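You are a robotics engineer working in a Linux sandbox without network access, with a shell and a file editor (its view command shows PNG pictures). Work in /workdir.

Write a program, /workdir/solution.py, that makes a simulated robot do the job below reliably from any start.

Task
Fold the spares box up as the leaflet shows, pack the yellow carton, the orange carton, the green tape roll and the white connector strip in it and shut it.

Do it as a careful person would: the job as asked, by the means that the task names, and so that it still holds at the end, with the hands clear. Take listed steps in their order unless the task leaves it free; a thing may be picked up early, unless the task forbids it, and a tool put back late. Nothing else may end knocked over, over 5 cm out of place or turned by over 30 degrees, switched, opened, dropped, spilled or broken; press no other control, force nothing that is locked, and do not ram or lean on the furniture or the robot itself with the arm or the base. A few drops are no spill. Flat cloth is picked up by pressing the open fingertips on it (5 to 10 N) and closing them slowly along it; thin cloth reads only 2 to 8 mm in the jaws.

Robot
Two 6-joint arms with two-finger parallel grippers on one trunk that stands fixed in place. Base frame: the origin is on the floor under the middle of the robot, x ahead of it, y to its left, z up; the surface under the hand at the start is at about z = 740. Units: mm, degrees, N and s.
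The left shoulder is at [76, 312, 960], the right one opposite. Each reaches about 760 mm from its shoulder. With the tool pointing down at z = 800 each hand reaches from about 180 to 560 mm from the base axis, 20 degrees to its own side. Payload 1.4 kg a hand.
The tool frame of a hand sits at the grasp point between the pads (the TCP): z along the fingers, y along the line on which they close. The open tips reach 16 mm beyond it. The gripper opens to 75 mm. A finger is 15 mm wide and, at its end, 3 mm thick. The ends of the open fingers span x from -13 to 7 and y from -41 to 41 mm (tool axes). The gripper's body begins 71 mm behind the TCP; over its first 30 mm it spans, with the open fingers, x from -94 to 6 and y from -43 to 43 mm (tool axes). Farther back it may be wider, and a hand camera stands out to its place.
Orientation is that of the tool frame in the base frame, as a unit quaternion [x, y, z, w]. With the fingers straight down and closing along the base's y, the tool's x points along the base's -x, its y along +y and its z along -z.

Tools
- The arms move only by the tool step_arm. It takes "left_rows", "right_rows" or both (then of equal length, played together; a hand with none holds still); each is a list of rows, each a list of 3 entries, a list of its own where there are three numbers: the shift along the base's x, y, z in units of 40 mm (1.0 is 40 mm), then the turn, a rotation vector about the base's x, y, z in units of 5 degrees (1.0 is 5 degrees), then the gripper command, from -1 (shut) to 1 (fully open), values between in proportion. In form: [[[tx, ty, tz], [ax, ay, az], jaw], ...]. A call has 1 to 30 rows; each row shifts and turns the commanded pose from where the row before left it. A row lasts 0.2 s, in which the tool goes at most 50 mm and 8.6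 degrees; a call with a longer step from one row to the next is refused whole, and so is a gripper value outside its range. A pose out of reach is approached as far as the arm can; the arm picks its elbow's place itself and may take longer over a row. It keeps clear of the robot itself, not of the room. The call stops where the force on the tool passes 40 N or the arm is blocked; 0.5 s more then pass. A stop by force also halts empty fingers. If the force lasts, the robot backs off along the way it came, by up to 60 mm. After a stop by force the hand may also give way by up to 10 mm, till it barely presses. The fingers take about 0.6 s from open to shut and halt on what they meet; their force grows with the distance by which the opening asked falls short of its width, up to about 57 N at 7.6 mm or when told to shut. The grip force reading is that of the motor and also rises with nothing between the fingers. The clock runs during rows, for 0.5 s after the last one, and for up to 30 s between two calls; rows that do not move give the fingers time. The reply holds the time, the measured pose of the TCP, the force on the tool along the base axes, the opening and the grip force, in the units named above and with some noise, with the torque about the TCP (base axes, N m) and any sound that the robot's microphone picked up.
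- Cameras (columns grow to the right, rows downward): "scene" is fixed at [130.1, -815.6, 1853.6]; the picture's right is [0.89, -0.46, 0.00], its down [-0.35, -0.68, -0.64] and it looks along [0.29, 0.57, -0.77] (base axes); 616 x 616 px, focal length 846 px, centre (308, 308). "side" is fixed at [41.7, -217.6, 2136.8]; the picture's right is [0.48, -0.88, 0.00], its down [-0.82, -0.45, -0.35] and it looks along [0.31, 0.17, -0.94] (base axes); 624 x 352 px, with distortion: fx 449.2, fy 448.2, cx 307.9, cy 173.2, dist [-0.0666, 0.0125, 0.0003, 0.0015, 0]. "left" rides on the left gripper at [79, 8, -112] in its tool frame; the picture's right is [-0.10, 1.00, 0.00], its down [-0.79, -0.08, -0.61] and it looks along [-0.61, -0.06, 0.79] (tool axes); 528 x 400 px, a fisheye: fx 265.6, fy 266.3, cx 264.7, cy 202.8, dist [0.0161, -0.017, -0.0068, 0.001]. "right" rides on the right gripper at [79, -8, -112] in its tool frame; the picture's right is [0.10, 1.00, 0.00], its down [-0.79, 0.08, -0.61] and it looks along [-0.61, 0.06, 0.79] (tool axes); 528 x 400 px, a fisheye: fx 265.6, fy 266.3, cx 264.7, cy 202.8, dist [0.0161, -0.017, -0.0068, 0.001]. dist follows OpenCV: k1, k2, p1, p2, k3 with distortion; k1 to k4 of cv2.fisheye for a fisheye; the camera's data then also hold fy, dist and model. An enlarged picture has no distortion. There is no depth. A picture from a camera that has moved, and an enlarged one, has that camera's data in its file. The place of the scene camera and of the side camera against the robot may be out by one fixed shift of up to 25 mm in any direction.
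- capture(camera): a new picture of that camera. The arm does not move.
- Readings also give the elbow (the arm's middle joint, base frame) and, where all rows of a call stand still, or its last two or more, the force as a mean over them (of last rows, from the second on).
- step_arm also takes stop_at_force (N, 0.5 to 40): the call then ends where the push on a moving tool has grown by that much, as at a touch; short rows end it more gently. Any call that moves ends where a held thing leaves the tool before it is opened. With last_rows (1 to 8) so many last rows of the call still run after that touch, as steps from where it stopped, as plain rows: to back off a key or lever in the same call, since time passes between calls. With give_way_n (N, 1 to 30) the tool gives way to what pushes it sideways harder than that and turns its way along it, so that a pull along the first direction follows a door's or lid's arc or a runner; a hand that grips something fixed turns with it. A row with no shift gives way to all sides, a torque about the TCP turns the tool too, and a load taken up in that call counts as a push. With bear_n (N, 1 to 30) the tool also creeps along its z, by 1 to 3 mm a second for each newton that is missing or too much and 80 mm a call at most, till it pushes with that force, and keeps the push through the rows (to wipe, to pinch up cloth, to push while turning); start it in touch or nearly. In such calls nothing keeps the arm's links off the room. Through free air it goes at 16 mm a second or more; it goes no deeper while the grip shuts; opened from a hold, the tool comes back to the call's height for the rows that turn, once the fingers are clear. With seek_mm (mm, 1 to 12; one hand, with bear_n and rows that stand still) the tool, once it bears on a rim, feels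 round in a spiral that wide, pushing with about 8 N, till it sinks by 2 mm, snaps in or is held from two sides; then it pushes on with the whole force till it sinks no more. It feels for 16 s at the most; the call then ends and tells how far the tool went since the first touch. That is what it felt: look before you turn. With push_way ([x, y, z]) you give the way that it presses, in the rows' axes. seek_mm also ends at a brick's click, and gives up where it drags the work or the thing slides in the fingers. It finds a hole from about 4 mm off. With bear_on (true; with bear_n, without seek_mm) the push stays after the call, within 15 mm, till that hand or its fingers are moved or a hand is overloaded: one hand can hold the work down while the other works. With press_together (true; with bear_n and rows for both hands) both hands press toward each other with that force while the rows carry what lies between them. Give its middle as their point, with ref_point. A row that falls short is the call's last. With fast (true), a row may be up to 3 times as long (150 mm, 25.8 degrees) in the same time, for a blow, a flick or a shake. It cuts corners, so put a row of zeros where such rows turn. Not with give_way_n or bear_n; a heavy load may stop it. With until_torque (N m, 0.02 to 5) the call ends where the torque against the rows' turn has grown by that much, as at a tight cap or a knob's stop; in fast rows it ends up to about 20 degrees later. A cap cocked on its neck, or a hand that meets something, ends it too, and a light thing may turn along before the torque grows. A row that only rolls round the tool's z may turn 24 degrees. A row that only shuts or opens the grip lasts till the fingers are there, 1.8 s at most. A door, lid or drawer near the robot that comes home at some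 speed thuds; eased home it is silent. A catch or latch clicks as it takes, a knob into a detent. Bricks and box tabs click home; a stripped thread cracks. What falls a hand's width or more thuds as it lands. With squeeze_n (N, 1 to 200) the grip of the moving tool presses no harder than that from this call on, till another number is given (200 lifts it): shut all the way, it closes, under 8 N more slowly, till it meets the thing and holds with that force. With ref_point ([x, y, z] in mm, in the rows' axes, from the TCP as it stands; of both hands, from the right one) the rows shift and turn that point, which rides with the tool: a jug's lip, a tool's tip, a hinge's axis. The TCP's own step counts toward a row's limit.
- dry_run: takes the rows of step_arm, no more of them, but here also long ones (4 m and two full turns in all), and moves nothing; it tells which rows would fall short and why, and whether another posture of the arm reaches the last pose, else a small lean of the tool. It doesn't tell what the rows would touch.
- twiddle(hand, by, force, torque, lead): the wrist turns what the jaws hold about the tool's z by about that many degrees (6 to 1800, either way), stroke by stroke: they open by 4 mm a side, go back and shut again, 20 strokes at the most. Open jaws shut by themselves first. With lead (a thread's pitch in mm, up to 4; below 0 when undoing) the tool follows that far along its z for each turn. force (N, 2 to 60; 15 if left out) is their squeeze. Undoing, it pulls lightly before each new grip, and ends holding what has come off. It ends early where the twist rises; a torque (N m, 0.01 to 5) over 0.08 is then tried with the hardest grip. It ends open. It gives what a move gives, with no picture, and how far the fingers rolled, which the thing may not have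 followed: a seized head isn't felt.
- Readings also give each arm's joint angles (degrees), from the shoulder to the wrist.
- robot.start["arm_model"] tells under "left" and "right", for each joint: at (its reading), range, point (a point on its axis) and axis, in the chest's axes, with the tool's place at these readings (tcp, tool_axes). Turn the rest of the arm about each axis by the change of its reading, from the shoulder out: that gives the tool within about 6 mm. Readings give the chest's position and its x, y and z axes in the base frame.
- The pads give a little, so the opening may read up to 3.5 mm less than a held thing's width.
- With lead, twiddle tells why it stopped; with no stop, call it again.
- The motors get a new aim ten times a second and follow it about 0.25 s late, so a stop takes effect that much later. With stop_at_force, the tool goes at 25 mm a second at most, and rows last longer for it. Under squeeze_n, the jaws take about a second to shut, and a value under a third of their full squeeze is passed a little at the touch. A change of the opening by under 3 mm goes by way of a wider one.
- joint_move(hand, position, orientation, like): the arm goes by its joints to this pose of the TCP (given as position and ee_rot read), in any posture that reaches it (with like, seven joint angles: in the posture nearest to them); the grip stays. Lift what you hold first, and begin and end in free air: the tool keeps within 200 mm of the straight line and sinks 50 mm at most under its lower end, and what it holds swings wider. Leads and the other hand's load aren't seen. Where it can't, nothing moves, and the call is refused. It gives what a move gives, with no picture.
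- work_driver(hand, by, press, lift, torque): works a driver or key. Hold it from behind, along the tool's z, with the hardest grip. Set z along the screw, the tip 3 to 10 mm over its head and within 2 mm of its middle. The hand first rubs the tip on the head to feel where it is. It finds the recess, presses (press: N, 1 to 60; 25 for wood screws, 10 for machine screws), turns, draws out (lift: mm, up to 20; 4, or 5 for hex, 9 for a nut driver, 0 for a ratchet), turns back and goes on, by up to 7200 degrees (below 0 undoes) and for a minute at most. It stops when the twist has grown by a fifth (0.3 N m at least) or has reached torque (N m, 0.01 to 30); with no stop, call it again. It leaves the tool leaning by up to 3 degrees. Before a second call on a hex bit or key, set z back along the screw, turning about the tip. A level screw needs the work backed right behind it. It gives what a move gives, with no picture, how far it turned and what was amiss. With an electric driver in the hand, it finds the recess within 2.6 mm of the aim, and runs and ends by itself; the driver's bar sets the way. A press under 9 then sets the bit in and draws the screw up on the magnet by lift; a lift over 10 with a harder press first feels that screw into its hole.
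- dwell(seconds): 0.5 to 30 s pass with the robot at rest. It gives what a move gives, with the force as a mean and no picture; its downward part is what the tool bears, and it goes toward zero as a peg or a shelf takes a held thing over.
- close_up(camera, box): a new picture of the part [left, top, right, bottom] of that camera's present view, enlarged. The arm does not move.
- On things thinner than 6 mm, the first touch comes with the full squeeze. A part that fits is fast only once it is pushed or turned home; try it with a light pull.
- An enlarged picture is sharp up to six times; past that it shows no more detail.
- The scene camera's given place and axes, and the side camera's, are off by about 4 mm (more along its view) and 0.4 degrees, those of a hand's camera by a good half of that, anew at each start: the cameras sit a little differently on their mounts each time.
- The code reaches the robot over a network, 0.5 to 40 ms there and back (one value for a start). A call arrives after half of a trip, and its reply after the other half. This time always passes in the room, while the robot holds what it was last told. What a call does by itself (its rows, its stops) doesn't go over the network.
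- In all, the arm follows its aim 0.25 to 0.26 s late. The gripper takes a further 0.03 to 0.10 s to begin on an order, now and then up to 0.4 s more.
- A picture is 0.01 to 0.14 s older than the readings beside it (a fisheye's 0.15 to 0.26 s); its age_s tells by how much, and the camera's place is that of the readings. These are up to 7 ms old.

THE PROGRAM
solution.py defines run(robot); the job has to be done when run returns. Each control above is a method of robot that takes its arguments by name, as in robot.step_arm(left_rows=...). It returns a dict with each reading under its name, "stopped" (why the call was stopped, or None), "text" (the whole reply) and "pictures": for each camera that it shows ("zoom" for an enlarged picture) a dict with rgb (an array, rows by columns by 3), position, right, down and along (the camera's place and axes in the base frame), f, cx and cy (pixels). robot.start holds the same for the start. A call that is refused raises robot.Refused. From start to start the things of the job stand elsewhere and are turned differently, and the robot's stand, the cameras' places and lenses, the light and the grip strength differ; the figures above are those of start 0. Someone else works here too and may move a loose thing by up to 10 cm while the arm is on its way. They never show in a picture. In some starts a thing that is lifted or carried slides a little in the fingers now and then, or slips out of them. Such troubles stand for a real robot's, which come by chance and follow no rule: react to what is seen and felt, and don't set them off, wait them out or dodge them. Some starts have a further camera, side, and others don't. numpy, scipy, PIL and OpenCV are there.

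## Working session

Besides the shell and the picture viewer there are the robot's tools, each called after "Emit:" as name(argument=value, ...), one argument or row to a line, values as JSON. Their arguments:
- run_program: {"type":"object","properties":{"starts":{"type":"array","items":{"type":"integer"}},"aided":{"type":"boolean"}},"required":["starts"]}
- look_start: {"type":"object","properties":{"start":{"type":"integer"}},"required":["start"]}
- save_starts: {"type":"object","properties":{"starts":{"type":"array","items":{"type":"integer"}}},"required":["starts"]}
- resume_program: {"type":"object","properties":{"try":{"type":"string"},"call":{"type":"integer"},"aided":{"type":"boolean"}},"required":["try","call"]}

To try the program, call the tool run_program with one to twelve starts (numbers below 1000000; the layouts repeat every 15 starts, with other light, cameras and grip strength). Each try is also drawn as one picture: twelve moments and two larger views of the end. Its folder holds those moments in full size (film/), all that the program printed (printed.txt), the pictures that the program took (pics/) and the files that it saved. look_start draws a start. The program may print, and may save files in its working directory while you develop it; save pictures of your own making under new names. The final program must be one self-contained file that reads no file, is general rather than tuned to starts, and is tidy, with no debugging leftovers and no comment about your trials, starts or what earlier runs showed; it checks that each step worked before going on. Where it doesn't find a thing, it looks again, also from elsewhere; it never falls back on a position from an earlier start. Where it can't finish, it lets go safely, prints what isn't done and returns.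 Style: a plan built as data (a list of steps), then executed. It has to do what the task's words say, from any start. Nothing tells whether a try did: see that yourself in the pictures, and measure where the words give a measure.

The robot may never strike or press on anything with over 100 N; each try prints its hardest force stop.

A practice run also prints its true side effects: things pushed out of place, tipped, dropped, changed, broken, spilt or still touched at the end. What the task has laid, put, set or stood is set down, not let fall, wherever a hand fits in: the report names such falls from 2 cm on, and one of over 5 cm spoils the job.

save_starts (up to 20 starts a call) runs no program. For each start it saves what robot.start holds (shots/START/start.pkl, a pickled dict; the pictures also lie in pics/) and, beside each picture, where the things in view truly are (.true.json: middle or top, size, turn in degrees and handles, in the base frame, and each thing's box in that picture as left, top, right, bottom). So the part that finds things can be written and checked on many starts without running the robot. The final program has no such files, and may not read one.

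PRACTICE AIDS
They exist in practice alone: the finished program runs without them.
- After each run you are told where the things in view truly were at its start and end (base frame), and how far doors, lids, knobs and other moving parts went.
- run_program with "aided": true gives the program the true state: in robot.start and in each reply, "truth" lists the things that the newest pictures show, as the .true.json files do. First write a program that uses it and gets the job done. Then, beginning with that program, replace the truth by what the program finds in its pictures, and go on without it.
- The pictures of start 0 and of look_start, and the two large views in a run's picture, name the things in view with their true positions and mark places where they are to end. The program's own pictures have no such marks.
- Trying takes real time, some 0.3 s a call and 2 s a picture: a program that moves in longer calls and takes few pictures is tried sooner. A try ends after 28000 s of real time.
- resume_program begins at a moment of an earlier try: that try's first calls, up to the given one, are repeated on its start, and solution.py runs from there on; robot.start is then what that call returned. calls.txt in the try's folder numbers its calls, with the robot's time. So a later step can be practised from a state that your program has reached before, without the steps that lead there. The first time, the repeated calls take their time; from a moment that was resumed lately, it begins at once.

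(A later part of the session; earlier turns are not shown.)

```bash
cd /workdir; cat src/60_cell.py
```

```text
# ---------------------------------------------------------------- the workplace

# A leg is a run of poses in the box frame, the options to move with, a pause after it, whether
# it is for the helping hand, the folds with which that hand then looks for the box, and by how much
# at most a pushing hand may fall short of the last pose.
Leg = namedtuple('Leg', 'poses options pause helping sees within', defaults=({}, 0, False, {}, math.inf))
# A way is one manner of doing something; each hand's first pose in it lies in free air. It names
# the panels that may be touched, the angles that it should leave the folded panels at, those of
# the panels that move along, and whether the other hand has to hold the blank down.
Way = namedtuple('Way', 'merit legs touches folds moves held', defaults=({}, {}, False))
Choice = namedtuple('Choice', 'hand way hold')
SETTLE = -1
HOLD_FORCE = 14
HOLD_BEND = 6.5  # a resting joint that gives way much more than this counts as blocked


def manner(hand, way):
    """What ways have in common that go about the same fold in much the same posture."""
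    return hand, *way.folds, len(way.legs), *np.rint(1.5 * way.legs[0].poses[0].rot[:2, 0])


class Cell:
    """The robot with all that it knows of the table."""

    def __init__(self, robot):
        self.robot = robot
        self.belief = Belief()
        self.arms = {hand: Arm(self, hand, robot.start) for hand in SIDE}
        self.table = None
        self.loose = {}  # places of the spares on the table
        self.packed = {}  # places of the spares in the box, in its frame
        self.handled = set()  # the spares that a hand has had
        self.holder = None
        self.overviews = Counter()
        self.letdowns = Counter()  # how often each manner fell short
        self.in_work = ()  # panels that were handled and have not been seen since
        self.earlier = None  # the belief from before that, in case the handling came to nothing

    def call(self, name, **arguments):
        reply = getattr(self.robot, name)(**arguments)
        if 'left_position' in reply:
            for arm in self.arms.values():
                arm.read(reply)
        return reply

    # ------------------------------------------------------------ looking

    def picture(self, hand):
        picture = self.call('capture', camera=hand)['pictures'][hand]
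        return View(picture, hand, self.arms[hand].motors, self.arms[hand].way)

    def note_spare(self, name, views, least):
        """Take a spare's place from the picture that shows it best. False if none shows it that well."""
        box = self.belief.place
        known = self.spares().get(name)
        quality, place = max((found for view in views for found in find_spare(view, name)
                              if known is None or length((found[1] - known)[:2]) < 130),
                             key=lambda found: found[0], default=(0, box))
        within = (place - box) @ rz(box[2])
        inside = abs(within[:2]).max() < 80
        if quality < least or not (name in self.handled if inside else name not in self.packed):
            return False
        self.forget_spare(name)
        (self.packed if inside else self.loose)[name] = within if inside else place
        return True

    def note_spares(self, views):
        for name in SPARES:
            self.note_spare(name, views, 2.5 if name in self.missing() else 5)

    def missing(self):
        return [name for name in SPARES if name not in self.loose and name not in self.packed]

    def account_for_spares(self):
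        if self.missing():
            raise Failed(f'the {self.missing()[0]} is not to be seen')

    def forget_spare(self, name):
        self.loose.pop(name, None)
        self.packed.pop(name, None)

    def look(self, hand, share=0.5):
        """Whether that share of the box's edges is found from where the hand is."""
        view = self.picture(hand)
        matched = self.belief.update(view, share=share)
        if matched:
            self.note_spares([view])
        return matched

    def overview(self, hand):
        """Pictures of the hand's half of the table, from high above and each time from elsewhere."""
        aside, turned = ((0, 1), (-50, -1), (35, 0.4), (-25, -0.5))[self.overviews[hand] % 4]
        self.overviews[hand] += 1
        self.arms[OTHER[hand]].park()
        for x, y, roll in ((390, 440, 75), (400, 300, -70), (340, 200, 0), (380, 90, 70), (340, -10, -20)):
            point = np.array([x, (y + aside) * SIDE[hand], TABLE])
            pose = Pose(point, rz(bearing(hand, point) + roll * turned * SIDE[hand]) @ DOWN, JAW_OPEN)
            if self.arms[hand].visit(pose, 215, 200):
                yield self.picture(hand)
        self.arms[hand].park()

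    def survey(self):
        """Find the flat blank and the spares, and map the table."""
        for arm in self.arms.values():
            arm.travel(arm.rest_pose(), 200)
        views = [view for hand in SIDE for view in self.overview(hand)]
        self.belief = find_blank(views)
        self.note_spares(views)
        self.account_for_spares()
        self.table = Table(views, rim_points(self.belief.frames())
                           + [spare_rim(*spare) for spare in self.loose.items()])

    def viewpoints(self, hand, name):
        """Poses from which the hand's camera tells the panel's angle, the nearest first."""
        frames, rot = self.belief.frames(), self.arms[hand].goal.rot
        point, normal = rim_points(frames)[NUMBER[name]].mean(0), frames[0][NUMBER[name]][:, 2]
        inward = normal * (1, 1, 0) / max(length(normal[:2]), 0.1)
        offset = np.interp(atan(length(normal[:2]), normal[2]), (35, 75, 99, 100, 125), (-70, 70, 90, -70, 0))
        now = np.clip(wrap(atan(-rot[1, 0], -rot[0, 0]) - bearing(hand, point)), -100, 100)
        rolls = sorted((0, 45, -45, 90, -90), key=lambda roll: abs(abs(roll - now) - 50))
        for back, (roll, above) in itertools.product(range(0, 301, 60), zip((now, *rolls), (10, 30, 30, 50, 50, 70))):
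            rot = rz(bearing(hand, point) + roll) @ DOWN
            shift = inward * (offset - 79 * inward @ rot[:, 0]) - back * rz(bearing(hand, point))[:, 0]
            with contextlib.suppress(Failed):
                pose = raised(hand, Pose(point + shift, rot, JAW_OPEN), self.safe_height() + above)
                if ((pose.tip - point) @ rot[:, 0] > -40 and self.room_for(hand, pose) > 5
                        and self.arms[hand].route(pose, self.safe_height())):
                    yield pose

    def _sighted(self, hand):
        """The belief that agrees best with a clear picture of the panels in work."""
        name = self.in_work[-1] if self.in_work else 'base'
        for pose in itertools.islice(self.viewpoints(hand, name), 12):
            self.arms[hand].travel(pose)
            view = self.picture(hand)
            rivals = copy.deepcopy([self.belief, self.earlier])
            best = max((belief for belief in rivals if belief and belief.find_anew(view, self.in_work)),
                       key=lambda belief: belief.agreement(view) + 10 * (belief is rivals[0]), default=None)
            if best and best.shows(view, self.in_work):
                return best
        raise Failed(f'the {name} is not to be seen')

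    def inspect(self, hand):
        """Find the box anew with the panels that were handled, and look again after a surprise."""
        if self.holder != OTHER[hand]:
            self.arms[OTHER[hand]].park()
        for _ in range(2):
            self.belief, self.earlier = self._sighted(hand), self.belief
            if abs(self.belief.angles - self.earlier.angles).max() < 16:
                break
        self.earlier, self.in_work = None, ()

    def nearer_hand(self):
        return 'left' if self.belief.place[1] > 0 else 'right'

    def reassess(self):
        """See how the box stands after a mishap, with the nearer hand first."""
        hand = self.nearer_hand()
        try:
            self.inspect(hand)
        except Failed:
            self.arms[hand].park()
            self.inspect(OTHER[hand])

    # ------------------------------------------------------------ room to move

    def safe_height(self):
        if 'lid' in self.in_work:
            return 245
        return max(np.vstack(rim_points(self.belief.frames()))[:, 2].max() - TABLE, 35) + 40

    def room_for(self, hand, pose):
        """How far an arm on its way is from the robot itself and from tall things."""
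        balls = pose_balls(hand, pose)
        return min(shelf_clearance(balls) + 2, clearance(balls, self.arms[OTHER[hand]].balls()) - 5,
                   self.table.clearance(balls) if self.table else math.inf)

    def clear_of_other(self, hand, balls):
        """Whether the balls of a hand keep well away from the other arm when that is parked."""
        other = self.arms[OTHER[hand]]
        return clearance(balls, pose_balls(other.hand, other.rest_pose())) > 32

    def spares(self):
        """The places of all spares, loose or packed."""
        box = self.belief.place
        return {**self.loose, **{name: box + rz(box[2]) @ place for name, place in self.packed.items()}}

    def room_round(self, balls, spares):
        return min([self.table.clearance(balls)]
                   + [clearance(balls, spare_balls(*spare)) for spare in spares.items()])

    def with_box_at(self, place):
        """A copy of the workplace to plan with."""
        twin = copy.copy(self)
        twin.belief = copy.deepcopy(self.belief)
        twin.belief.expect_place(place, 0)
        return twin

    def _overhang(self, frames):
        """By how much the box hangs too far over the table's edge."""
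        rims = rim_points(frames)
        return -min(self.table.margin(rims[NUMBER['base']]) + 10, self.table.margin(rims[NUMBER['lid']]) + 60)

    def _room_at(self, place):
        """Below zero, the box would meet something at that place or hang too far over the edge."""
        frames = panel_frames(place, self.belief.angles)
        points = np.pad(np.vstack(rim_points(frames)), ((0, 0), (0, 1)))
        return min(self.room_round(points, self.loose) - 5, -self._overhang(frames))

    def sweep(self, hand, poses, frames, touches, need):
        """Least margin of the arm in the poses and the balls that it fills; None if too tight."""
        postures, least = [], 30
        for pose in poses:
            q, margin = inverse(hand, pose.tip, pose.rot)
            least = min(least, margin)
            if least < need:
                return None
            postures.append((q, pose.gap))
        balls = np.vstack([arm_balls(hand, *posture) for posture in postures])
        body = balls[balls[:, 3] > FINGER_BALLS[0, 3]]
        others = [name not in touches for name in PANELS]
        spares = {name: place for name, place in self.loose.items() if name not in touches}
        least = min(least, shelf_clearance(balls), self.room_round(balls, spares),
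                    self.table.margin(balls[balls[:, 2] < TABLE + 9]) - 3,
                    (body[:, 2] - body[:, 3]).min() - TABLE,
                    panel_clearance(frames, body)[others].min() + 4,
                    (panel_clearance(frames, balls[balls[:, 2] > TABLE + 18])[others].min() - 3) * 2 + need)
        return (least, balls) if least >= need else None

    def _holds(self, hand, place):
        """Poses in which shut fingers pin down a panel that lies flat."""
        rots, _ = self.belief.frames()
        spots = {'lid': ((0, 190), (0, 245), (55, 160), (-55, 160), (55, 260), (-55, 260)), 'base': ((0, 0),),
                 'front wall': ((0, -110),), 'inner wall': ((0, -160),)}
        for (lean, aside), name, roll in itertools.product(
                ((15, 0), (30, 0), (15, 25), (30, 25), (42, 0), (42, 20), (55, 0)), spots,
                (0, 85, -85)):
            for spot in spots[name] if rots[NUMBER[name]][2, 2] > cos(5) else ():
                tip = at_place(np.array([*spot, TABLE + CARD + 2]), place)
                yield Pose(tip, rz(bearing(hand, tip)) @ ry(-lean) @ rx(-aside * SIDE[hand])
                           @ rz(roll) @ DOWN, 0)

    def _rehearse(self, hand, way, place, frames, need):
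        """Least margin of the way and the balls that its main hand fills; None if too tight."""
        sweeps, now = [], {}
        for helping, user in enumerate((hand, OTHER[hand])):
            legs = [leg for leg in way.legs if leg.helping == helping]
            if legs:
                now[user] = legs[0].poses[0]
                ends = [now[user]] + [leg.poses[-1] for leg in legs]
                sweeps.append(self.sweep(user, (placed(pose, place) for pose in ends), frames,
                                         way.touches, need))
                if not sweeps[-1] or not self.can_leave(user, placed(now[user], place)):
                    return None
        for leg in way.legs if len(now) > 1 else ():
            now[OTHER[hand] if leg.helping else hand] = leg.poses[-1]
            if clearance(*(pose_balls(user, placed(now[user], place)) for user in SIDE)) < need:
                return None
        if any(inverse(OTHER[hand] if leg.helping else hand, *placed(pose, place)[:2])[1] < need - 2
               for leg in way.legs for pose in leg.poses[:-1]):
            return None
        return min(sweep[0] for sweep in sweeps), sweeps[0][1]

    def can_leave(self, hand, pose):
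        with contextlib.suppress(Failed):
            return self.table.clearance(pose_balls(hand, raised(hand, pose, self.safe_height() + 10))) > 0
        return False

    def _best(self, ways, place, need):
        """The best choice of hand, way and hold with the box at that place, or None."""
        frames, found = panel_frames(place, self.belief.angles), []

        @functools.cache
        def holds(hand):
            sweeps = ((pose, self.sweep(hand, [pose], frames, (), need + 4)) for pose in self._holds(hand, place))
            return [(pose, sweep[1], 30 + need) for pose, sweep in sweeps
                    if sweep and self.clear_of_other(hand, sweep[1])]

        for hand, way in itertools.product(SIDE, ways):
            sweep = self._rehearse(hand, way, place, frames, need)
            if sweep:
                cost = 20 * (hand == self.holder) + max(12, way.merit / 5) * self.letdowns[manner(hand, way)]
                found.append((way.merit + sweep[0] - cost, hand, way, sweep[1]))
        for _, hand, way, balls in sorted(found, key=lambda entry: -entry[0]):
            other = self.arms[OTHER[hand]]
            if not way.held:
                return Choice(hand, way, None)
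            present = [(other.goal, other.balls(), 25)] if self.holder == other.hand else []
            for hold, filled, room in present + holds(other.hand):
                if (clearance(balls, filled) > room
                        and panel_clearance(frames, filled)[[NUMBER[name] for name in way.folds]].min() > 40):
                    return Choice(hand, way, hold)
        return None

    # ------------------------------------------------------------ acting on the box

    def hold(self, hand, pose):
        arm = self.arms[hand]
        arm.travel(pose._replace(tip=pose.tip + 12 * UP))
        give = abs(joint_torques(forward(hand, arm.motors), pose.tip, UP) / JOINT_STIFFNESS).max()
        arm.work(pose, pose._replace(force=-min(HOLD_FORCE, HOLD_BEND / give) * UP), speed=15)
        self.holder = hand

    def let_go(self):
        if self.holder:
            arm, self.holder = self.arms[self.holder], None
            light = arm.goal._replace(force=np.zeros(3))
            arm.work(light, light._replace(tip=light.tip + 25 * UP), speed=40)
            arm.park()

    def park(self):
        """Take both hands away, the holding one last."""
        for hand in sorted(SIDE, key=lambda hand: hand == self.holder):
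            if hand == self.holder:
                self.let_go()
            self.arms[hand].park()

    def approach(self, choice):
        """Bring the hands into place. False if the box turns out to be elsewhere."""
        arm, other = self.arms[choice.hand], self.arms[OTHER[choice.hand]]
        place = self.belief.place
        if choice.hold is not other.goal:
            if self.holder or choice.hold:
                self.arms[OTHER[self.holder or other.hand]].park()
            self.let_go()
            if choice.hold:
                self.hold(other.hand, choice.hold)
            else:
                other.park()
        self.belief.expect_place(place, 5)
        firsts = {other if leg.helping else arm: leg.poses[0] for leg in reversed(choice.way.legs)}
        if other in firsts:
            arm.park()
        for (user, pose), share in zip(firsts.items(), (0.5, 0.25)):
            user.travel(placed(pose, place))
            if not self.look(user.hand, share):
                self.in_work = tuple(choice.way.folds)
                self.inspect(user.hand)
                return False
        return length((self.belief.place - place) * (1, 1, 3)) < 20

    def follow(self, hand, legs, place):
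        for leg in legs:
            arm = self.arms[OTHER[hand] if leg.helping else hand]
            move = arm.drive if 'most' in leg.options else arm.move if 'jolts' in leg.options else arm.work
            move(*(placed(pose, place) for pose in leg.poses), **leg.options)
            if (arm.goal.tip - arm.pose().tip) @ arm.goal.force / max(length(arm.goal.force), 1) > leg.within:
                raise Failed('the card does not give way')
            if leg.pause == SETTLE:
                arm.settle()
            elif leg.pause:
                self.call('dwell', seconds=leg.pause)
            if leg.sees:
                self.belief.expect_place(place, 8)
                for name, angle in leg.sees.items():
                    self.belief.expect_angle(name, angle, 5)
                if not self.look(arm.hand):
                    raise Failed('the box does not stand as it should')
                place = self.belief.place

    def _carry_out(self, choice, goal=None):
        """Go the chosen way and see what came of it. False if the box was not where it was thought."""
        hand, way, _ = choice
        self.letdowns[manner(hand, way)] += 1
        if not self.approach(choice):
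            self.letdowns[manner(hand, way)] -= 0.5
            return False
        self.in_work, self.earlier = tuple(way.folds), copy.deepcopy(self.belief)
        try:
            self.follow(hand, way.legs, self.belief.place)
        finally:
            for name, angle in {**way.moves, **way.folds}.items():
                spread = np.clip(abs(angle - self.earlier.angle(name)), 4, 10)
                self.belief.expect_angle(name, angle, spread)
                self.earlier.expect_angle(name, self.earlier.angle(name), spread)
            if goal is not None:
                self.belief.expect_place(goal, 8)
        expected = {name: self.belief.bend(name) for name in way.folds}
        self.inspect(hand)
        self.letdowns[manner(hand, way)] -= all(self.belief.bend(name) > expected[name] - 12 for name in expected)
        return True

    def perform(self, ways):
        """Do one of the ways, first moving the box if none is open. False if there is no place for it."""
        for _ in range(6):
            choice = self._best(ways, self.belief.place, 5)
            if ((choice is None or self._overhang(self.belief.frames()) > 12)
                    and self.slide_box(lambda place: self._best(ways, place, 10))):
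                continue
            if choice is None or self._carry_out(choice):
                return choice is not None
        raise Failed('the box does not come within reach')

    def slide_box(self, suits, turn_by=48):
        """Slide the box to the nearest place that suits, turning it that far at most. False if there is none."""
        start = self.belief.place
        if not slide_ways(self.belief, start):
            return False
        tightest = min(0, self._room_at(start) - 3)
        steps = itertools.product(range(-160, 101, 20), range(-300, 301, 30), range(-turn_by, turn_by + 1, 8))
        for step in sorted(filter(any, steps), key=lambda step: length(np.multiply(step, (1, 1, 2.5)))):
            goal = start + step
            if (self._room_at(goal) >= 0 and suits(goal)
                    and all(self._room_at(place) >= tightest for place in np.linspace(start, goal, 8))):
                choice = self._best(slide_ways(self.belief, goal), start, 4)
                if choice:
                    self._carry_out(choice, goal)
                    return True
        return False
```

```bash
cd /workdir; cat src/70_folds.py
```

```text
# ---------------------------------------------------------------- ways to fold

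SIDES = ['left side', 'right side']
EARS = ['left front ear', 'right front ear', 'left back ear', 'right back ear']
WINGS = ['left lid wing', 'right lid wing']
FRONT = ['front wall', 'wall top', 'inner wall', *EARS[:2]]
LID = ['back wall', 'lid', 'lid flap', *WINGS]
SIZE = {'left side': 48, 'right side': 48, 'left lid wing': 40.5, 'right lid wing': 40.5,
        'lid flap': 39, 'inner wall': 45.3, 'front wall': 56}
PRESS = 19
CREEP = 12  # seconds for which a fold is held so that it sets


def springs_back_to(angle):
    return 0.62 * angle - 4


class Site:
    """Frame on the table under a crease: x outward across it, y along it, z up."""

    def __init__(self, name, facing, along=0, lean=0):
        panel = PANELS[name]
        self.axes = rz(atan(*panel.outward[::-1]))
        self.origin = np.array([*panel.crease, 0]) + self.axes[:, 1] * along
        self.facing, self.lean = facing, lean

    def pose(self, out, up, tilt, gap, shift=0, press=0, at=0):
        """The hand with its jaws across the crease and its top leaning outward by tilt.

        The point (out, up) lies on the line of the fingertips, shift outward of their middle;
        the hand presses down on the point of that line that lies at outward of their middle.
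        """
        rot = self.axes @ ry(tilt) @ rx(self.lean) @ rz(-90 * self.facing) @ DOWN
        tip = self.origin + self.axes @ [out, 0, up] - rot[:, 1] * self.facing * shift
        return Pose(tip, rot, gap, -press * UP, np.array([0, at * self.facing, 0.0]))

    def pinning(self, pin, roll, gap, press=PRESS, up=2):
        """The inner fingertip stands so far inside the crease and the hand rolls inward on it."""
        return self.pose(-pin, up, -roll, gap, -gap / 2, press, -gap / 2)

    def swung(self, pose, angle):
        """The pose folded up about the crease."""
        rot, pivot = turn(-self.axes[:, 1] * angle), self.origin + UP * CARD / 2
        return pose._replace(tip=pivot + rot @ (pose.tip - pivot), rot=rot @ pose.rot)


def lift_edge(site, size, angle, roll):
    """Pinch a low panel between its edge and its crease and roll it up.

    The outer fingertip stays on the table until the inner one has slid to the crease.
    """
    span = size * cos(angle)

    def beyond(out, up, tilt, gap=JAW_OPEN, press=0):
        return site.pose(span + out, up, tilt, gap, gap / 2, press)

    clear = 5 + angle / 10
    gaps = np.arange(span + 3, JAW_OPEN - 2.5, 3.2)[::-1]
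    slide = [beyond(np.interp(gap, (62 - angle / 2, JAW_OPEN), (-4, clear)), -1, atan(CARD, gap),
                    gap, 13) for gap in gaps]
    pinch = [beyond(-4, -1, tilt, span + 1, press) for tilt, press in ((3, 15), (2, 17), (0.5, PRESS))]
    pinch += [site.pinning(0, part, span - 2, PRESS * min(1, 1.4 - part / 80))
              for part in (2, 5, 8, *range(12, roll, 5), roll)]
    pinch = [pose._replace(gap=span - 12) for pose in pinch]
    opening = [site.pinning(0, min(roll, part), gap, 6) for part, gap in
               zip(np.linspace(roll, 36, 5), np.linspace(span - 2, size + 14, 5))]
    return [Leg([beyond(clear, 16 + size * sin(angle), 4), beyond(clear, 4, 4)], {}, SETTLE),
            Leg([beyond(clear, -1, 3.5), beyond(clear, -1, 2.5, press=13)] + slide,
                {'speed': 12, **FULL}),
            *(Leg(pinch[part], {'squeeze_n': 16}) for part in np.s_[:3, 3:5, 5:7, 7:9]),
            Leg(pinch[9:], {'squeeze_n': 16}, CREEP / 2),
            Leg(opening + [site.pinning(pin, min(roll, 36) * part, size + 14, 0, up)
                           for pin, part, up in ((1, 1, 8), (22, 0.8, 45))])]


def face_grip(site, size, angle, tilt):
    """Legs that take a raised panel flat between the pads, and the poses of that grip."""
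    depth = min((size * sin(angle) - 2 - 13 * sin(abs(site.lean))) / cos(tilt), size - 15)
    skew = depth * cos(angle + tilt) / sin(angle + tilt)
    clear = np.interp(angle, (15, 60), (5, 18))

    def at(fold, lean, gap, deeper=0, shift=0, press=0):
        return site.pose(size * cos(fold) - (depth + deeper) * sin(lean),
                         size * sin(fold) + CARD / 2 - (depth + deeper) * cos(lean),
                         lean, gap, shift, press)

    def gripping(fold, gap=0, press=0, drawn=False):
        return at(fold, 90 - fold, gap, -depth - 14 if drawn else 0, 0, press)

    wide = skew + clear + 18
    shut = [at(angle, tilt, gap, 1, max(skew / 2, gap / 2 - clear * gap / wide))
            for gap in [*np.linspace(wide, 0, 6), 0, 0]]
    return [Leg([at(angle, tilt, wide, deeper, wide / 2 - clear) for deeper in (-depth - 16, -depth - 6)],
                {}, SETTLE),
            Leg(shut + [gripping(90 - tilt)], {'speed': 40, **FULL})], gripping


def bend_over(site, size, angle, tilt, roll):
    """Grip a raised panel and bend it past upright."""
    legs, gripping = face_grip(site, size, angle, tilt)
    rest = max(angle, springs_back_to(90 + roll)) + 8
    return legs + [
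        Leg([gripping(fold, press=5) for fold in np.linspace(90 - tilt, 90 + roll, 10)[1:]],
            {'speed': 40}, CREEP),
        Leg([gripping(fold, press=2) for fold in np.linspace(90 + roll, rest, 6)]
            + [gripping(rest, gap) for gap in (5, 10, 20, 40)] + [gripping(rest, 40, drawn=True)])]


def press_over(site, size, angle, fold, slope):
    """Lay a steep panel over with a face of the shut fingers that flattens to the slope on the way.

    At first the face slides up along the panel's edge, so that friction helps to raise it.
    """
    upright, corner = (np.interp(abs(site.facing), (1, 1.5, 2), values) for values in ((82, 53, 45), (3, 8, 10)))
    near, rest = min(fold - 24, 132), springs_back_to(fold) + 12

    def at(bend, beside=0, above=0):
        face = np.interp(bend, (105, 140), (60, slope))
        slant, reach = min(face, 180 - bend), np.interp(bend, (50, 100), (27, 15))
        return site.pose(size * cos(bend) + reach * cos(slant) + corner + beside,
                         size * sin(bend) - reach * sin(slant) + 7 * sin(abs(site.lean)) + above, face - upright, 0)

    def pushing(bend):
        way = site.axes @ [-sin(min(bend, 147)), 0, cos(min(bend, 147))]
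        return at(bend)._replace(force=way * np.interp(bend - angle, (0, 45, 75), (0, 3.3, 5)))

    return [Leg([at(angle, 8, above) for above in (45, 12)], {'speed': 70}, SETTLE),
            Leg([at(angle, 8)] + [pushing(bend) for bend in np.linspace(angle, near, 10)], {'speed': 30, **FULL}),
            Leg([pushing(near + (fold - near) * part) for part in (0.1, 0.4, 0.7, 0.9, 1)],
                {'speed': 30, 'most': 3}, CREEP),
            Leg([at(*values) for values in np.linspace((fold, 0, 0), (rest, 0, 8), 5)] + [at(rest, 5, 40)],
                {'speed': 60})]


def raise_ways(belief, name, fold):
    """Ways to bring a side, wing, flap or wall further toward the given fold."""
    size, angle, ways = SIZE[name], belief.angle(name), []
    spread = 18 if 'wing' in name or 'wall' in name else 45
    carried = [other for other in PANELS if _hangs_on(other, name)]

    def offer(reached, cost, legs, held=False):
        if springs_back_to(reached) > angle + 4 or reached >= fold:
            ways.append(Way(3 * min(reached, fold) - cost - abs(along) / 10, legs, carried,
                            {name: springs_back_to(reached)}, held=held))

    for facing, along in itertools.product((1, -1), (0, spread, -spread)):
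        for roll in (26, 32, 40, 48, 56) if angle < 45 else ():
            offer(angle + roll, 0, lift_edge(Site(name, facing, along), size, max(angle, 0), roll))
        tilts = {min(limit, max(0, slope - angle)) for slope in (52, 65, 85) for limit in (8, 50)}
        rolls = {min(roll, fold - 90) for roll in (5, 25, 45, 62)}
        for lean in (0, 22, -22) if fold > 90 else ():
            site = Site(name, facing, along, lean)
            for tilt, roll in itertools.product(tilts, rolls):
                if angle < 50 and angle + tilt > 51 and size * sin(angle) > 8 + abs(lean) / 3:
                    offer(90 + roll, (abs(lean) - tilt) / 2, bend_over(site, size, angle, tilt, roll))
    for facing, along, lean, slope in itertools.product((2, 1.5, -1.5, 1, -1), (0, spread, -spread), (0, 22, -22),
                                                        (30, 42) if angle > 46 else ()):
        site = Site(name, facing, along, lean)
        offer(fold, abs(lean) + slope - 30, press_over(site, size, angle, fold, slope), True)
    return ways


def wing_ways(belief, name):
    """A wing should end leaning in a little, so it is pressed further down only if less was too little."""
    return raise_ways(belief, name, np.interp(belief.angle(name), (78, 82, 89), (157, 162, 158)))


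def ear_ways(belief, name):
    """Ways to take an ear between the pads and turn it about its crease."""
    panel, ways = PANELS[name], []
    side, angle = panel.parent, belief.angle(name)
    upward = np.array([np.sign(panel.crease[0]), 0, 0])
    outward = np.array([*panel.outward, 0.0])

    def at(fold, lean, gap, height=24, skew=0):
        angles = belief.angles
        angles[[NUMBER[side], NUMBER[name]]] = lean, fold
        rots, shifts = panel_frames((0, 0, 0), angles)
        rot, shift = rots[NUMBER[name]], shifts[NUMBER[name]] - TABLE * UP
        point = (np.array([PANELS[side].crease[0], panel.crease[1], 0]) + upward * height
                 + outward * (35 + 8 * facing))
        axes = np.array([outward * facing, np.cross(outward * facing, upward), -upward]).T
        return Pose(rot @ point + shift, rot @ turn(crease_axis(panel) * skew) @ axes, gap)

    for facing, skew, lean, top in itertools.product((1, -1), (0, 25), (82, 92), (135, 148)[:1 + ('back' in name)]):
        first, rest = angle + skew, springs_back_to(top)
        shut = [at(angle + skew * part, lean, 40 * (1 - part), 24, skew * (1 - part))
                for part in (0.25, 0.5, 0.75, 1, 1, 1)]
        if rest > angle + 5:
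            ways.append(Way(2 * (top - 135) - skew / 5 - lean / 2, [
                Leg([at(angle, lean, 40, height, skew) for height in (62, 24)], {'speed': 60}),
                Leg(shut + [at(fold, 88, 0) for fold in np.linspace(first, (first + top) / 2, 6)], FULL),
                Leg([at(fold, 88, 0) for fold in np.linspace((first + top) / 2, top + 4, 6)], {}, CREEP),
                Leg([at(fold, 88, 0) for fold in np.linspace(top, rest + 12, 5)]
                    + [at(rest + 5, 86, gap) for gap in (8, 16, 30, 40)] + [at(rest + 5, lean, 40, 66)])],
                [name, side], {name: rest}, {side: belief.angle(side)}, True))
    return ways


def front_wall_ways(belief, name):
    """Ways to grip the inner wall and swing the front wall up by it."""
    start, angle, ways = belief.angle(name), belief.bend('inner wall'), []
    for facing, tilt, bend in itertools.product((1, -1), (50, 40, 30), (40, 25, 10)):
        wall = Site(name, facing)
        legs, gripping = face_grip(Site('inner wall', facing), SIZE['inner wall'], angle, tilt)
        legs = [leg._replace(poses=[wall.swung(pose, start) for pose in leg.poses]) for leg in legs]
        ways.append(Way(tilt + bend / 2, legs + [
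            Leg([wall.swung(gripping(inner)._replace(force=-3 * wall.axes[:, 0] - UP), fold)
                 for fold, inner in np.linspace((start, 90 - tilt), (92, bend), 12)], {'most': 8}, CREEP),
            Leg([wall.swung(gripping(inner), fold) for fold, inner in np.linspace((92, bend), (58, 32), 5)]
                + [wall.swung(gripping(32, *values), 58) for values in ((5,), (15,), (40,), (40, 0, True))])],
            FRONT, {name: 52, 'inner wall': 30}, held=True))
    return ways


def wall_top_ways(belief, name):
    """Ways to break the wall top's first crease while the pads hold its second one flat."""
    wall, ways = belief.angle('front wall'), []
    for facing, roll in itertools.product((1, -1), (55, 48, 40)):
        site, last = Site('front wall', facing, 18 * facing), min(60, roll + 10)

        def at(fold, roll, gap, shift=0, radius=46, above=0, press=0):
            return site.pose(radius * cos(fold) - above * sin(roll),
                             radius * sin(fold) + CARD / 2 + above * cos(roll), -roll, gap, shift, press)

        grip = [at(wall + (78 - wall) * part, -12, 50 * (1 - part), -14 * (1 - part))
                for part in (0, 0.2, 0.4, 0.6, 0.8, 1, 1, 1)]
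        bend = [at(fold, part, 0, 0, 47.5, press=3)
                for fold, part in zip(np.linspace(78, last, 10), np.linspace(-12, roll, 10))]
        back = [at(last, part, 0, 0, 48) for part in np.linspace(roll, 24, 4)]
        ways.append(Way(roll, [
            Leg([at(wall, -5, 50, -14, above=72), at(wall, -5, 50, -14, above=62)], {}, SETTLE),
            Leg(grip, {'speed': 50, **FULL}),
            Leg(bend[:5], {'most': 14}),
            Leg(bend[5:], {'most': 14}, CREEP),
            Leg(back + [at(last, 24, gap, 0, 48, above) for gap, above in ((6, 0), (16, 3), (40, 12), (40, 66))])],
            FRONT, {name: 24}, {'front wall': wall, 'wall top': 37}, True))
    return ways


def inner_wall_ways(belief, name):
    """Ways to press the inner wall down over the ears, pinch it upright and push its tabs home.

    The pinch leans inward, which lifts the tabs as they slide over the base. For the last push
    the hand leans along the wall, so that the edge of its body bears on the wall top.
    """
    wall, start, ways = belief.angle(name), belief.bend('inner wall'), []
    for facing, lean in itertools.product((1, -1), (8, 18, 0)):
        site = Site(name, facing, 55 * facing)

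        def at(out, up, gap=68, press=0, tilt=lean):
            return site.pose(out, up, tilt, gap, -gap / 2, press, -gap / 2)

        def on_face(fold, bend, above=0):
            out, up = (48.5 * f(fold) + 7 * f(fold + 0.7 * bend) + 36 * f(fold + bend)
                       + (CARD / 2 + above) * f(fold + bend - 90) for f in (cos, sin))
            return at(out, up + CARD / 2)

        def astride(aside, up, press, gap=4):
            pose = Site(name, facing, 55 * facing, aside * facing).pose(-3, up, -press / 8, gap, 0, press)
            return pose._replace(lever=PALM)

        push = [on_face(*angles) for angles in np.linspace((wall, start), (72, start + 8), 4)]
        over = [at(*values) for values in ((-23, 74, 68, 0), (-28, 68, 68, 1), (-31, 62, 68, 1), (-33, 56, 68, 2),
                                           (-34, 50, 68, 2), (-34, 44, 62, 3), (-33, 38, 54, 3), (-32, 32, 44, 3),
                                           (-29, 26, 34, 3))]
        ways.append(Way(-abs(lean - 8), [
            Leg([on_face(wall, start, above) for above in (40, 12)], {'speed': 60}, SETTLE),
            Leg(push + [pose for pose in over if pose.tip[2] < push[-1].tip[2]],
                {'speed': 40, 'most': 8, **FULL}, within=14),
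            Leg([at(-27, 20, 33, 3, -4), at(-23, 14, 32, 3, -13)]),
            Leg([at(out, 13, gap, 5, -13) for out, gap in ((-18, 24), (-13, 16), (-8, 8), (-8, 4), (-8, 4))],
                {'squeeze_n': 40}),
            Leg([astride(0, 12, 2)], {'squeeze_n': 9}),
            Leg([astride(15, 10, 0), astride(26, 13, 8), astride(26, 13, 17)]),
            Leg([astride(26, 13, 22), astride(26, 13, 22, 13)], {'jolts': 2}, 4),
            Leg([astride(20, 13, 0, 13), site.pose(-3.5, 25, 0, 40), site.pose(-3.5, 70, 0, 40)], FULL)],
            FRONT + SIDES + ['base'], {name: 89.5, 'inner wall': 92},
            {'wall top': 87, **dict.fromkeys(SIDES + EARS[:2], 89)}, True))
    return ways


def wall_grips():
    """Pairs of legs with which the helping hand takes hold of a finished wall and leaves it."""
    for facing, side in itertools.product((1, -1), (1, -1)):
        for site, out in ((Site('front wall', facing, 40 * side), -3.5),
                          (Site('right side' if side > 0 else 'left side', facing, -25 * side, 22 * side), 0)):
            def leg(*values):
                poses = [site.pose(out, 29, 0, gap, 0, press) for _, gap, press in values]
                return Leg([drawn_back(pose, drawn) for pose, (drawn, _, _) in zip(poses, values)],
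                           {'speed': 60, **FULL}, 0, True)

            yield (leg((55, 34, 0), (0, 34, 0), (0, 18, 0), *[(0, 0, 0)] * 3, (0, 0, 6)),
                   leg((0, 0, 0), (0, 18, 0), (0, 34, 0), (55, 34, 0)))


def back_wall_ways(belief, name):
    """Ways to swing the lid up by a wing, so that its creases are broken and it stays off the table."""
    start, ways = (belief.angle('back wall'), belief.angle(name)), []
    for side, facing, lean, lift in itertools.product((1, -1), (1, -1), (48, 36, 12), (72, 62, 55)):
        if facing != side and lean > 12:
            continue
        angle, wing = belief.angle(WINGS[side > 0]) + 2, Site(WINGS[side > 0], facing, -10 * side, -lean * side)

        def at(fold, bend, gap=0, drawn=0):
            pose = drawn_back(wing.pose(18 * cos(angle), 18 * sin(angle) + CARD / 2, 90 - angle, gap), drawn)
            return Site('back wall', 1).swung(Site('lid', 1).swung(pose, bend), fold)

        bent, rest = (lift - 26, 28), (springs_back_to(lift) - 12, 12)
        legs = [Leg([at(*start, 30, drawn) for drawn in (75, 55)], {}, SETTLE),
                Leg([at(*start, gap) for gap in (30, 20, 10, 0, 0, 0)], {'speed': 60, **FULL}),
                Leg([at(*angles) for angles in np.linspace(start, (lift, 0), 7)], {'most': 5}, CREEP),
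                Leg([at(*angles) for angles in np.linspace((lift, 0), bent, 4)], {'most': 5}, CREEP / 2),
                Leg([at(*angles) for angles in np.linspace(bent, rest, 4)]
                    + [at(*rest, gap) for gap in (6, 18, 30)] + [at(*rest, 30, 70)], {'speed': 70})]
        ways += [Way(lift - lean / 5 + (angle - 95) / 2, [grip, *legs, leave], LID + FRONT + SIDES,
                     {'back wall': 18, name: 8}) for grip, leave in wall_grips()]
    return ways


def lid_ways(belief, name):
    """Ways to push the lid over from behind while the helping hand holds the box and tucks the flap.

    The push begins at the lid's crease and only ever slides away from it, so that the back wall
    is upright when the wings go in. The lower finger backs that wall up, also against the tuck.
    """
    wall, lid, ways = belief.angle('back wall'), belief.angle(name), []
    for facing, front_facing, tilt in itertools.product((1, -1), (1, -1), (54, 47, 40)):
        hinge, front = Site('back wall', facing), Site('front wall', front_facing)

        def at(fold, bend, reach, gap=0, above=0, press=0):
            above += (153 - reach) * math.tan(np.clip(98 - tilt - fold - bend, 0, 50) * RAD)
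            out, up = (48.2 * f(fold) + reach * f(fold + bend) + (2 + above) * f(fold + bend - 90)
                       for f in (cos, sin))
            return hinge.pose(out, max(up + CARD / 2, 6), tilt, gap, -gap / 2, press, -gap / 2)

        def run(first, last, count):
            return [at(*values) for values in np.linspace(first, last, count)]

        def astride(fold, bend, above=0, press=0):
            gap = np.interp(bend, (30, 52, 62, 80), (13 / cos(tilt), 26 / cos(tilt), 74, 42 / sin(tilt)))
            return at(fold, bend, (gap * cos(tilt) - 4) / sin(bend), gap, above, press)

        def on_top(out, up, lean=32, gap=0, press=0):
            return front.pose(out, up, lean, gap, 0, press)

        def tuck(rise, flap, beyond=0):
            return front.pose(153.3 * cos(rise) + 26 * cos(flap - rise) - 161.6 - beyond,
                              153.3 * sin(rise) - 26 * sin(flap - rise) + 49.6, 44 - rise, 40, 20, 0, 20)

        leaning, bend = np.multiply((0.56, 0.44), 123 - tilt), np.clip(lid + 4, 30, 56)
        lifting = run((wall, lid, 125), (*leaning, 115), 5) if wall + lid < 108 - tilt else []
        under = at(wall, lid, 125, above=10) if lifting else at(*leaning, 18, above=8)
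        raising = [Leg(lifting + [at(*leaning, 18)], {'speed': 70}),
                   Leg(run((*leaning, 18), (92, 28, 18), 6), {'speed': 30, 'most': 5}, CREEP)]
        if wall > 38:
            under, raising = astride(wall, bend, 12), []
        ways.append(Way(tilt / 2, [
            Leg([on_top(-3.5, 100), on_top(-3.5, 60)], {}, SETTLE, True),
            Leg([on_top(-3.5, 53), on_top(-3.5, 52, press=12)], {'speed': 15}, 0, True),
            Leg([under._replace(tip=under.tip + step) for step in ((0, 50, 80), (0, 50, 0), 0)]),
            *raising,
            Leg([astride(max(wall, 48), bend, 6)], {'speed': 60}),
            Leg([astride(fold, bend) for fold in (60, 72, 84, 92, 92)], {'speed': 30, 'most': 5}),
            Leg([astride(91, angle) for angle in np.linspace(bend, 62, 7)], {'speed': 25, 'most': 6}, within=8),
            Leg([astride(90, 62, press=1.5)]),
            Leg([on_top(-3.5, 52), on_top(-3.5, 62), on_top(50, 75), on_top(60, 130, 20, 40),
                 on_top(20, 165, 5, 40)], {}, 0, True, {'back wall': 89, 'lid': 60}),
            Leg([tuck(40, 50), tuck(33, 50)], {'speed': 50}, SETTLE, True),
            Leg([tuck(28, 62), tuck(27, 80)], {'speed': 30}, 0, True),
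            Leg([astride(94, 62)]),
            Leg([tuck(*values) for values in ((27, 96, 3), (26, 112, 7), (24, 122, 10), (20, 122, 10), (15, 122, 10),
                                              (10, 116, 8), (6, 112, 7))], {'speed': 30, 'most': 5}, 0, True),
            Leg([astride(90, 83), astride(90, 84, press=4)], {'speed': 40}),
            Leg([tuck(11, 104), tuck(12, 60), on_top(-5, 90, 25, 40), on_top(-18, 90, -3, 22)], {'speed': 50}, 0, True),
            Leg([on_top(-18, 52, -3, 22), on_top(-18, 51, -3, 22, 7)], {'speed': 25}, 2 * CREEP, True),
            Leg([astride(90, 88), drawn_back(astride(90, 88), 70)], {'speed': 40}),
            Leg([on_top(-18, 52, -3, 22), on_top(-18, 110, -3, 22)], {'speed': 40}, 0, True)],
            LID + FRONT, {'back wall': 88, name: 93}, {'lid flap': 85, **dict.fromkeys(WINGS + EARS[2:], 90)}))
    return ways


def slide_ways(belief, goal):
    """Ways to slide the box to a place by a standing side."""
    start, ways = belief.place, []
    step = np.r_[(rz(-start[2]) @ (goal - start))[:2], goal[2] - start[2]]

    def along_the_way(pose, part=1.0):
        pose = placed(pose, step * part)
        return pose._replace(tip=pose.tip - TABLE * UP)

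    for name, facing, along in itertools.product(('left side', 'right side'), (1, -1), (0, 35, -35)):
        angle, site = belief.angle(name), Site(name, facing, along)
        for lean in (max(angle, 75), 90) if angle > 55 else ():
            def at(radius, gap):
                return site.pose(radius * cos(lean), radius * sin(lean) + 1.4, 90 - lean, gap)
            ways.append(Way(20 - abs(along) / 10 - abs(lean - angle) / 3, [
                Leg([at(64, 44), at(27, 44)], {'speed': 60}),
                Leg([at(27, gap) for gap in (30, 20, 10, 0, 0, 0)]
                    + [along_the_way(at(28, 0), part) for part in np.linspace(0, 1, 8)],
                    {'speed': 70, 'spin': 20, **FULL}),
                Leg([along_the_way(at(*values)) for values in ((28, 10), (28, 44), (64, 44))])],
                [name], moves={name: angle}))
    return ways
```

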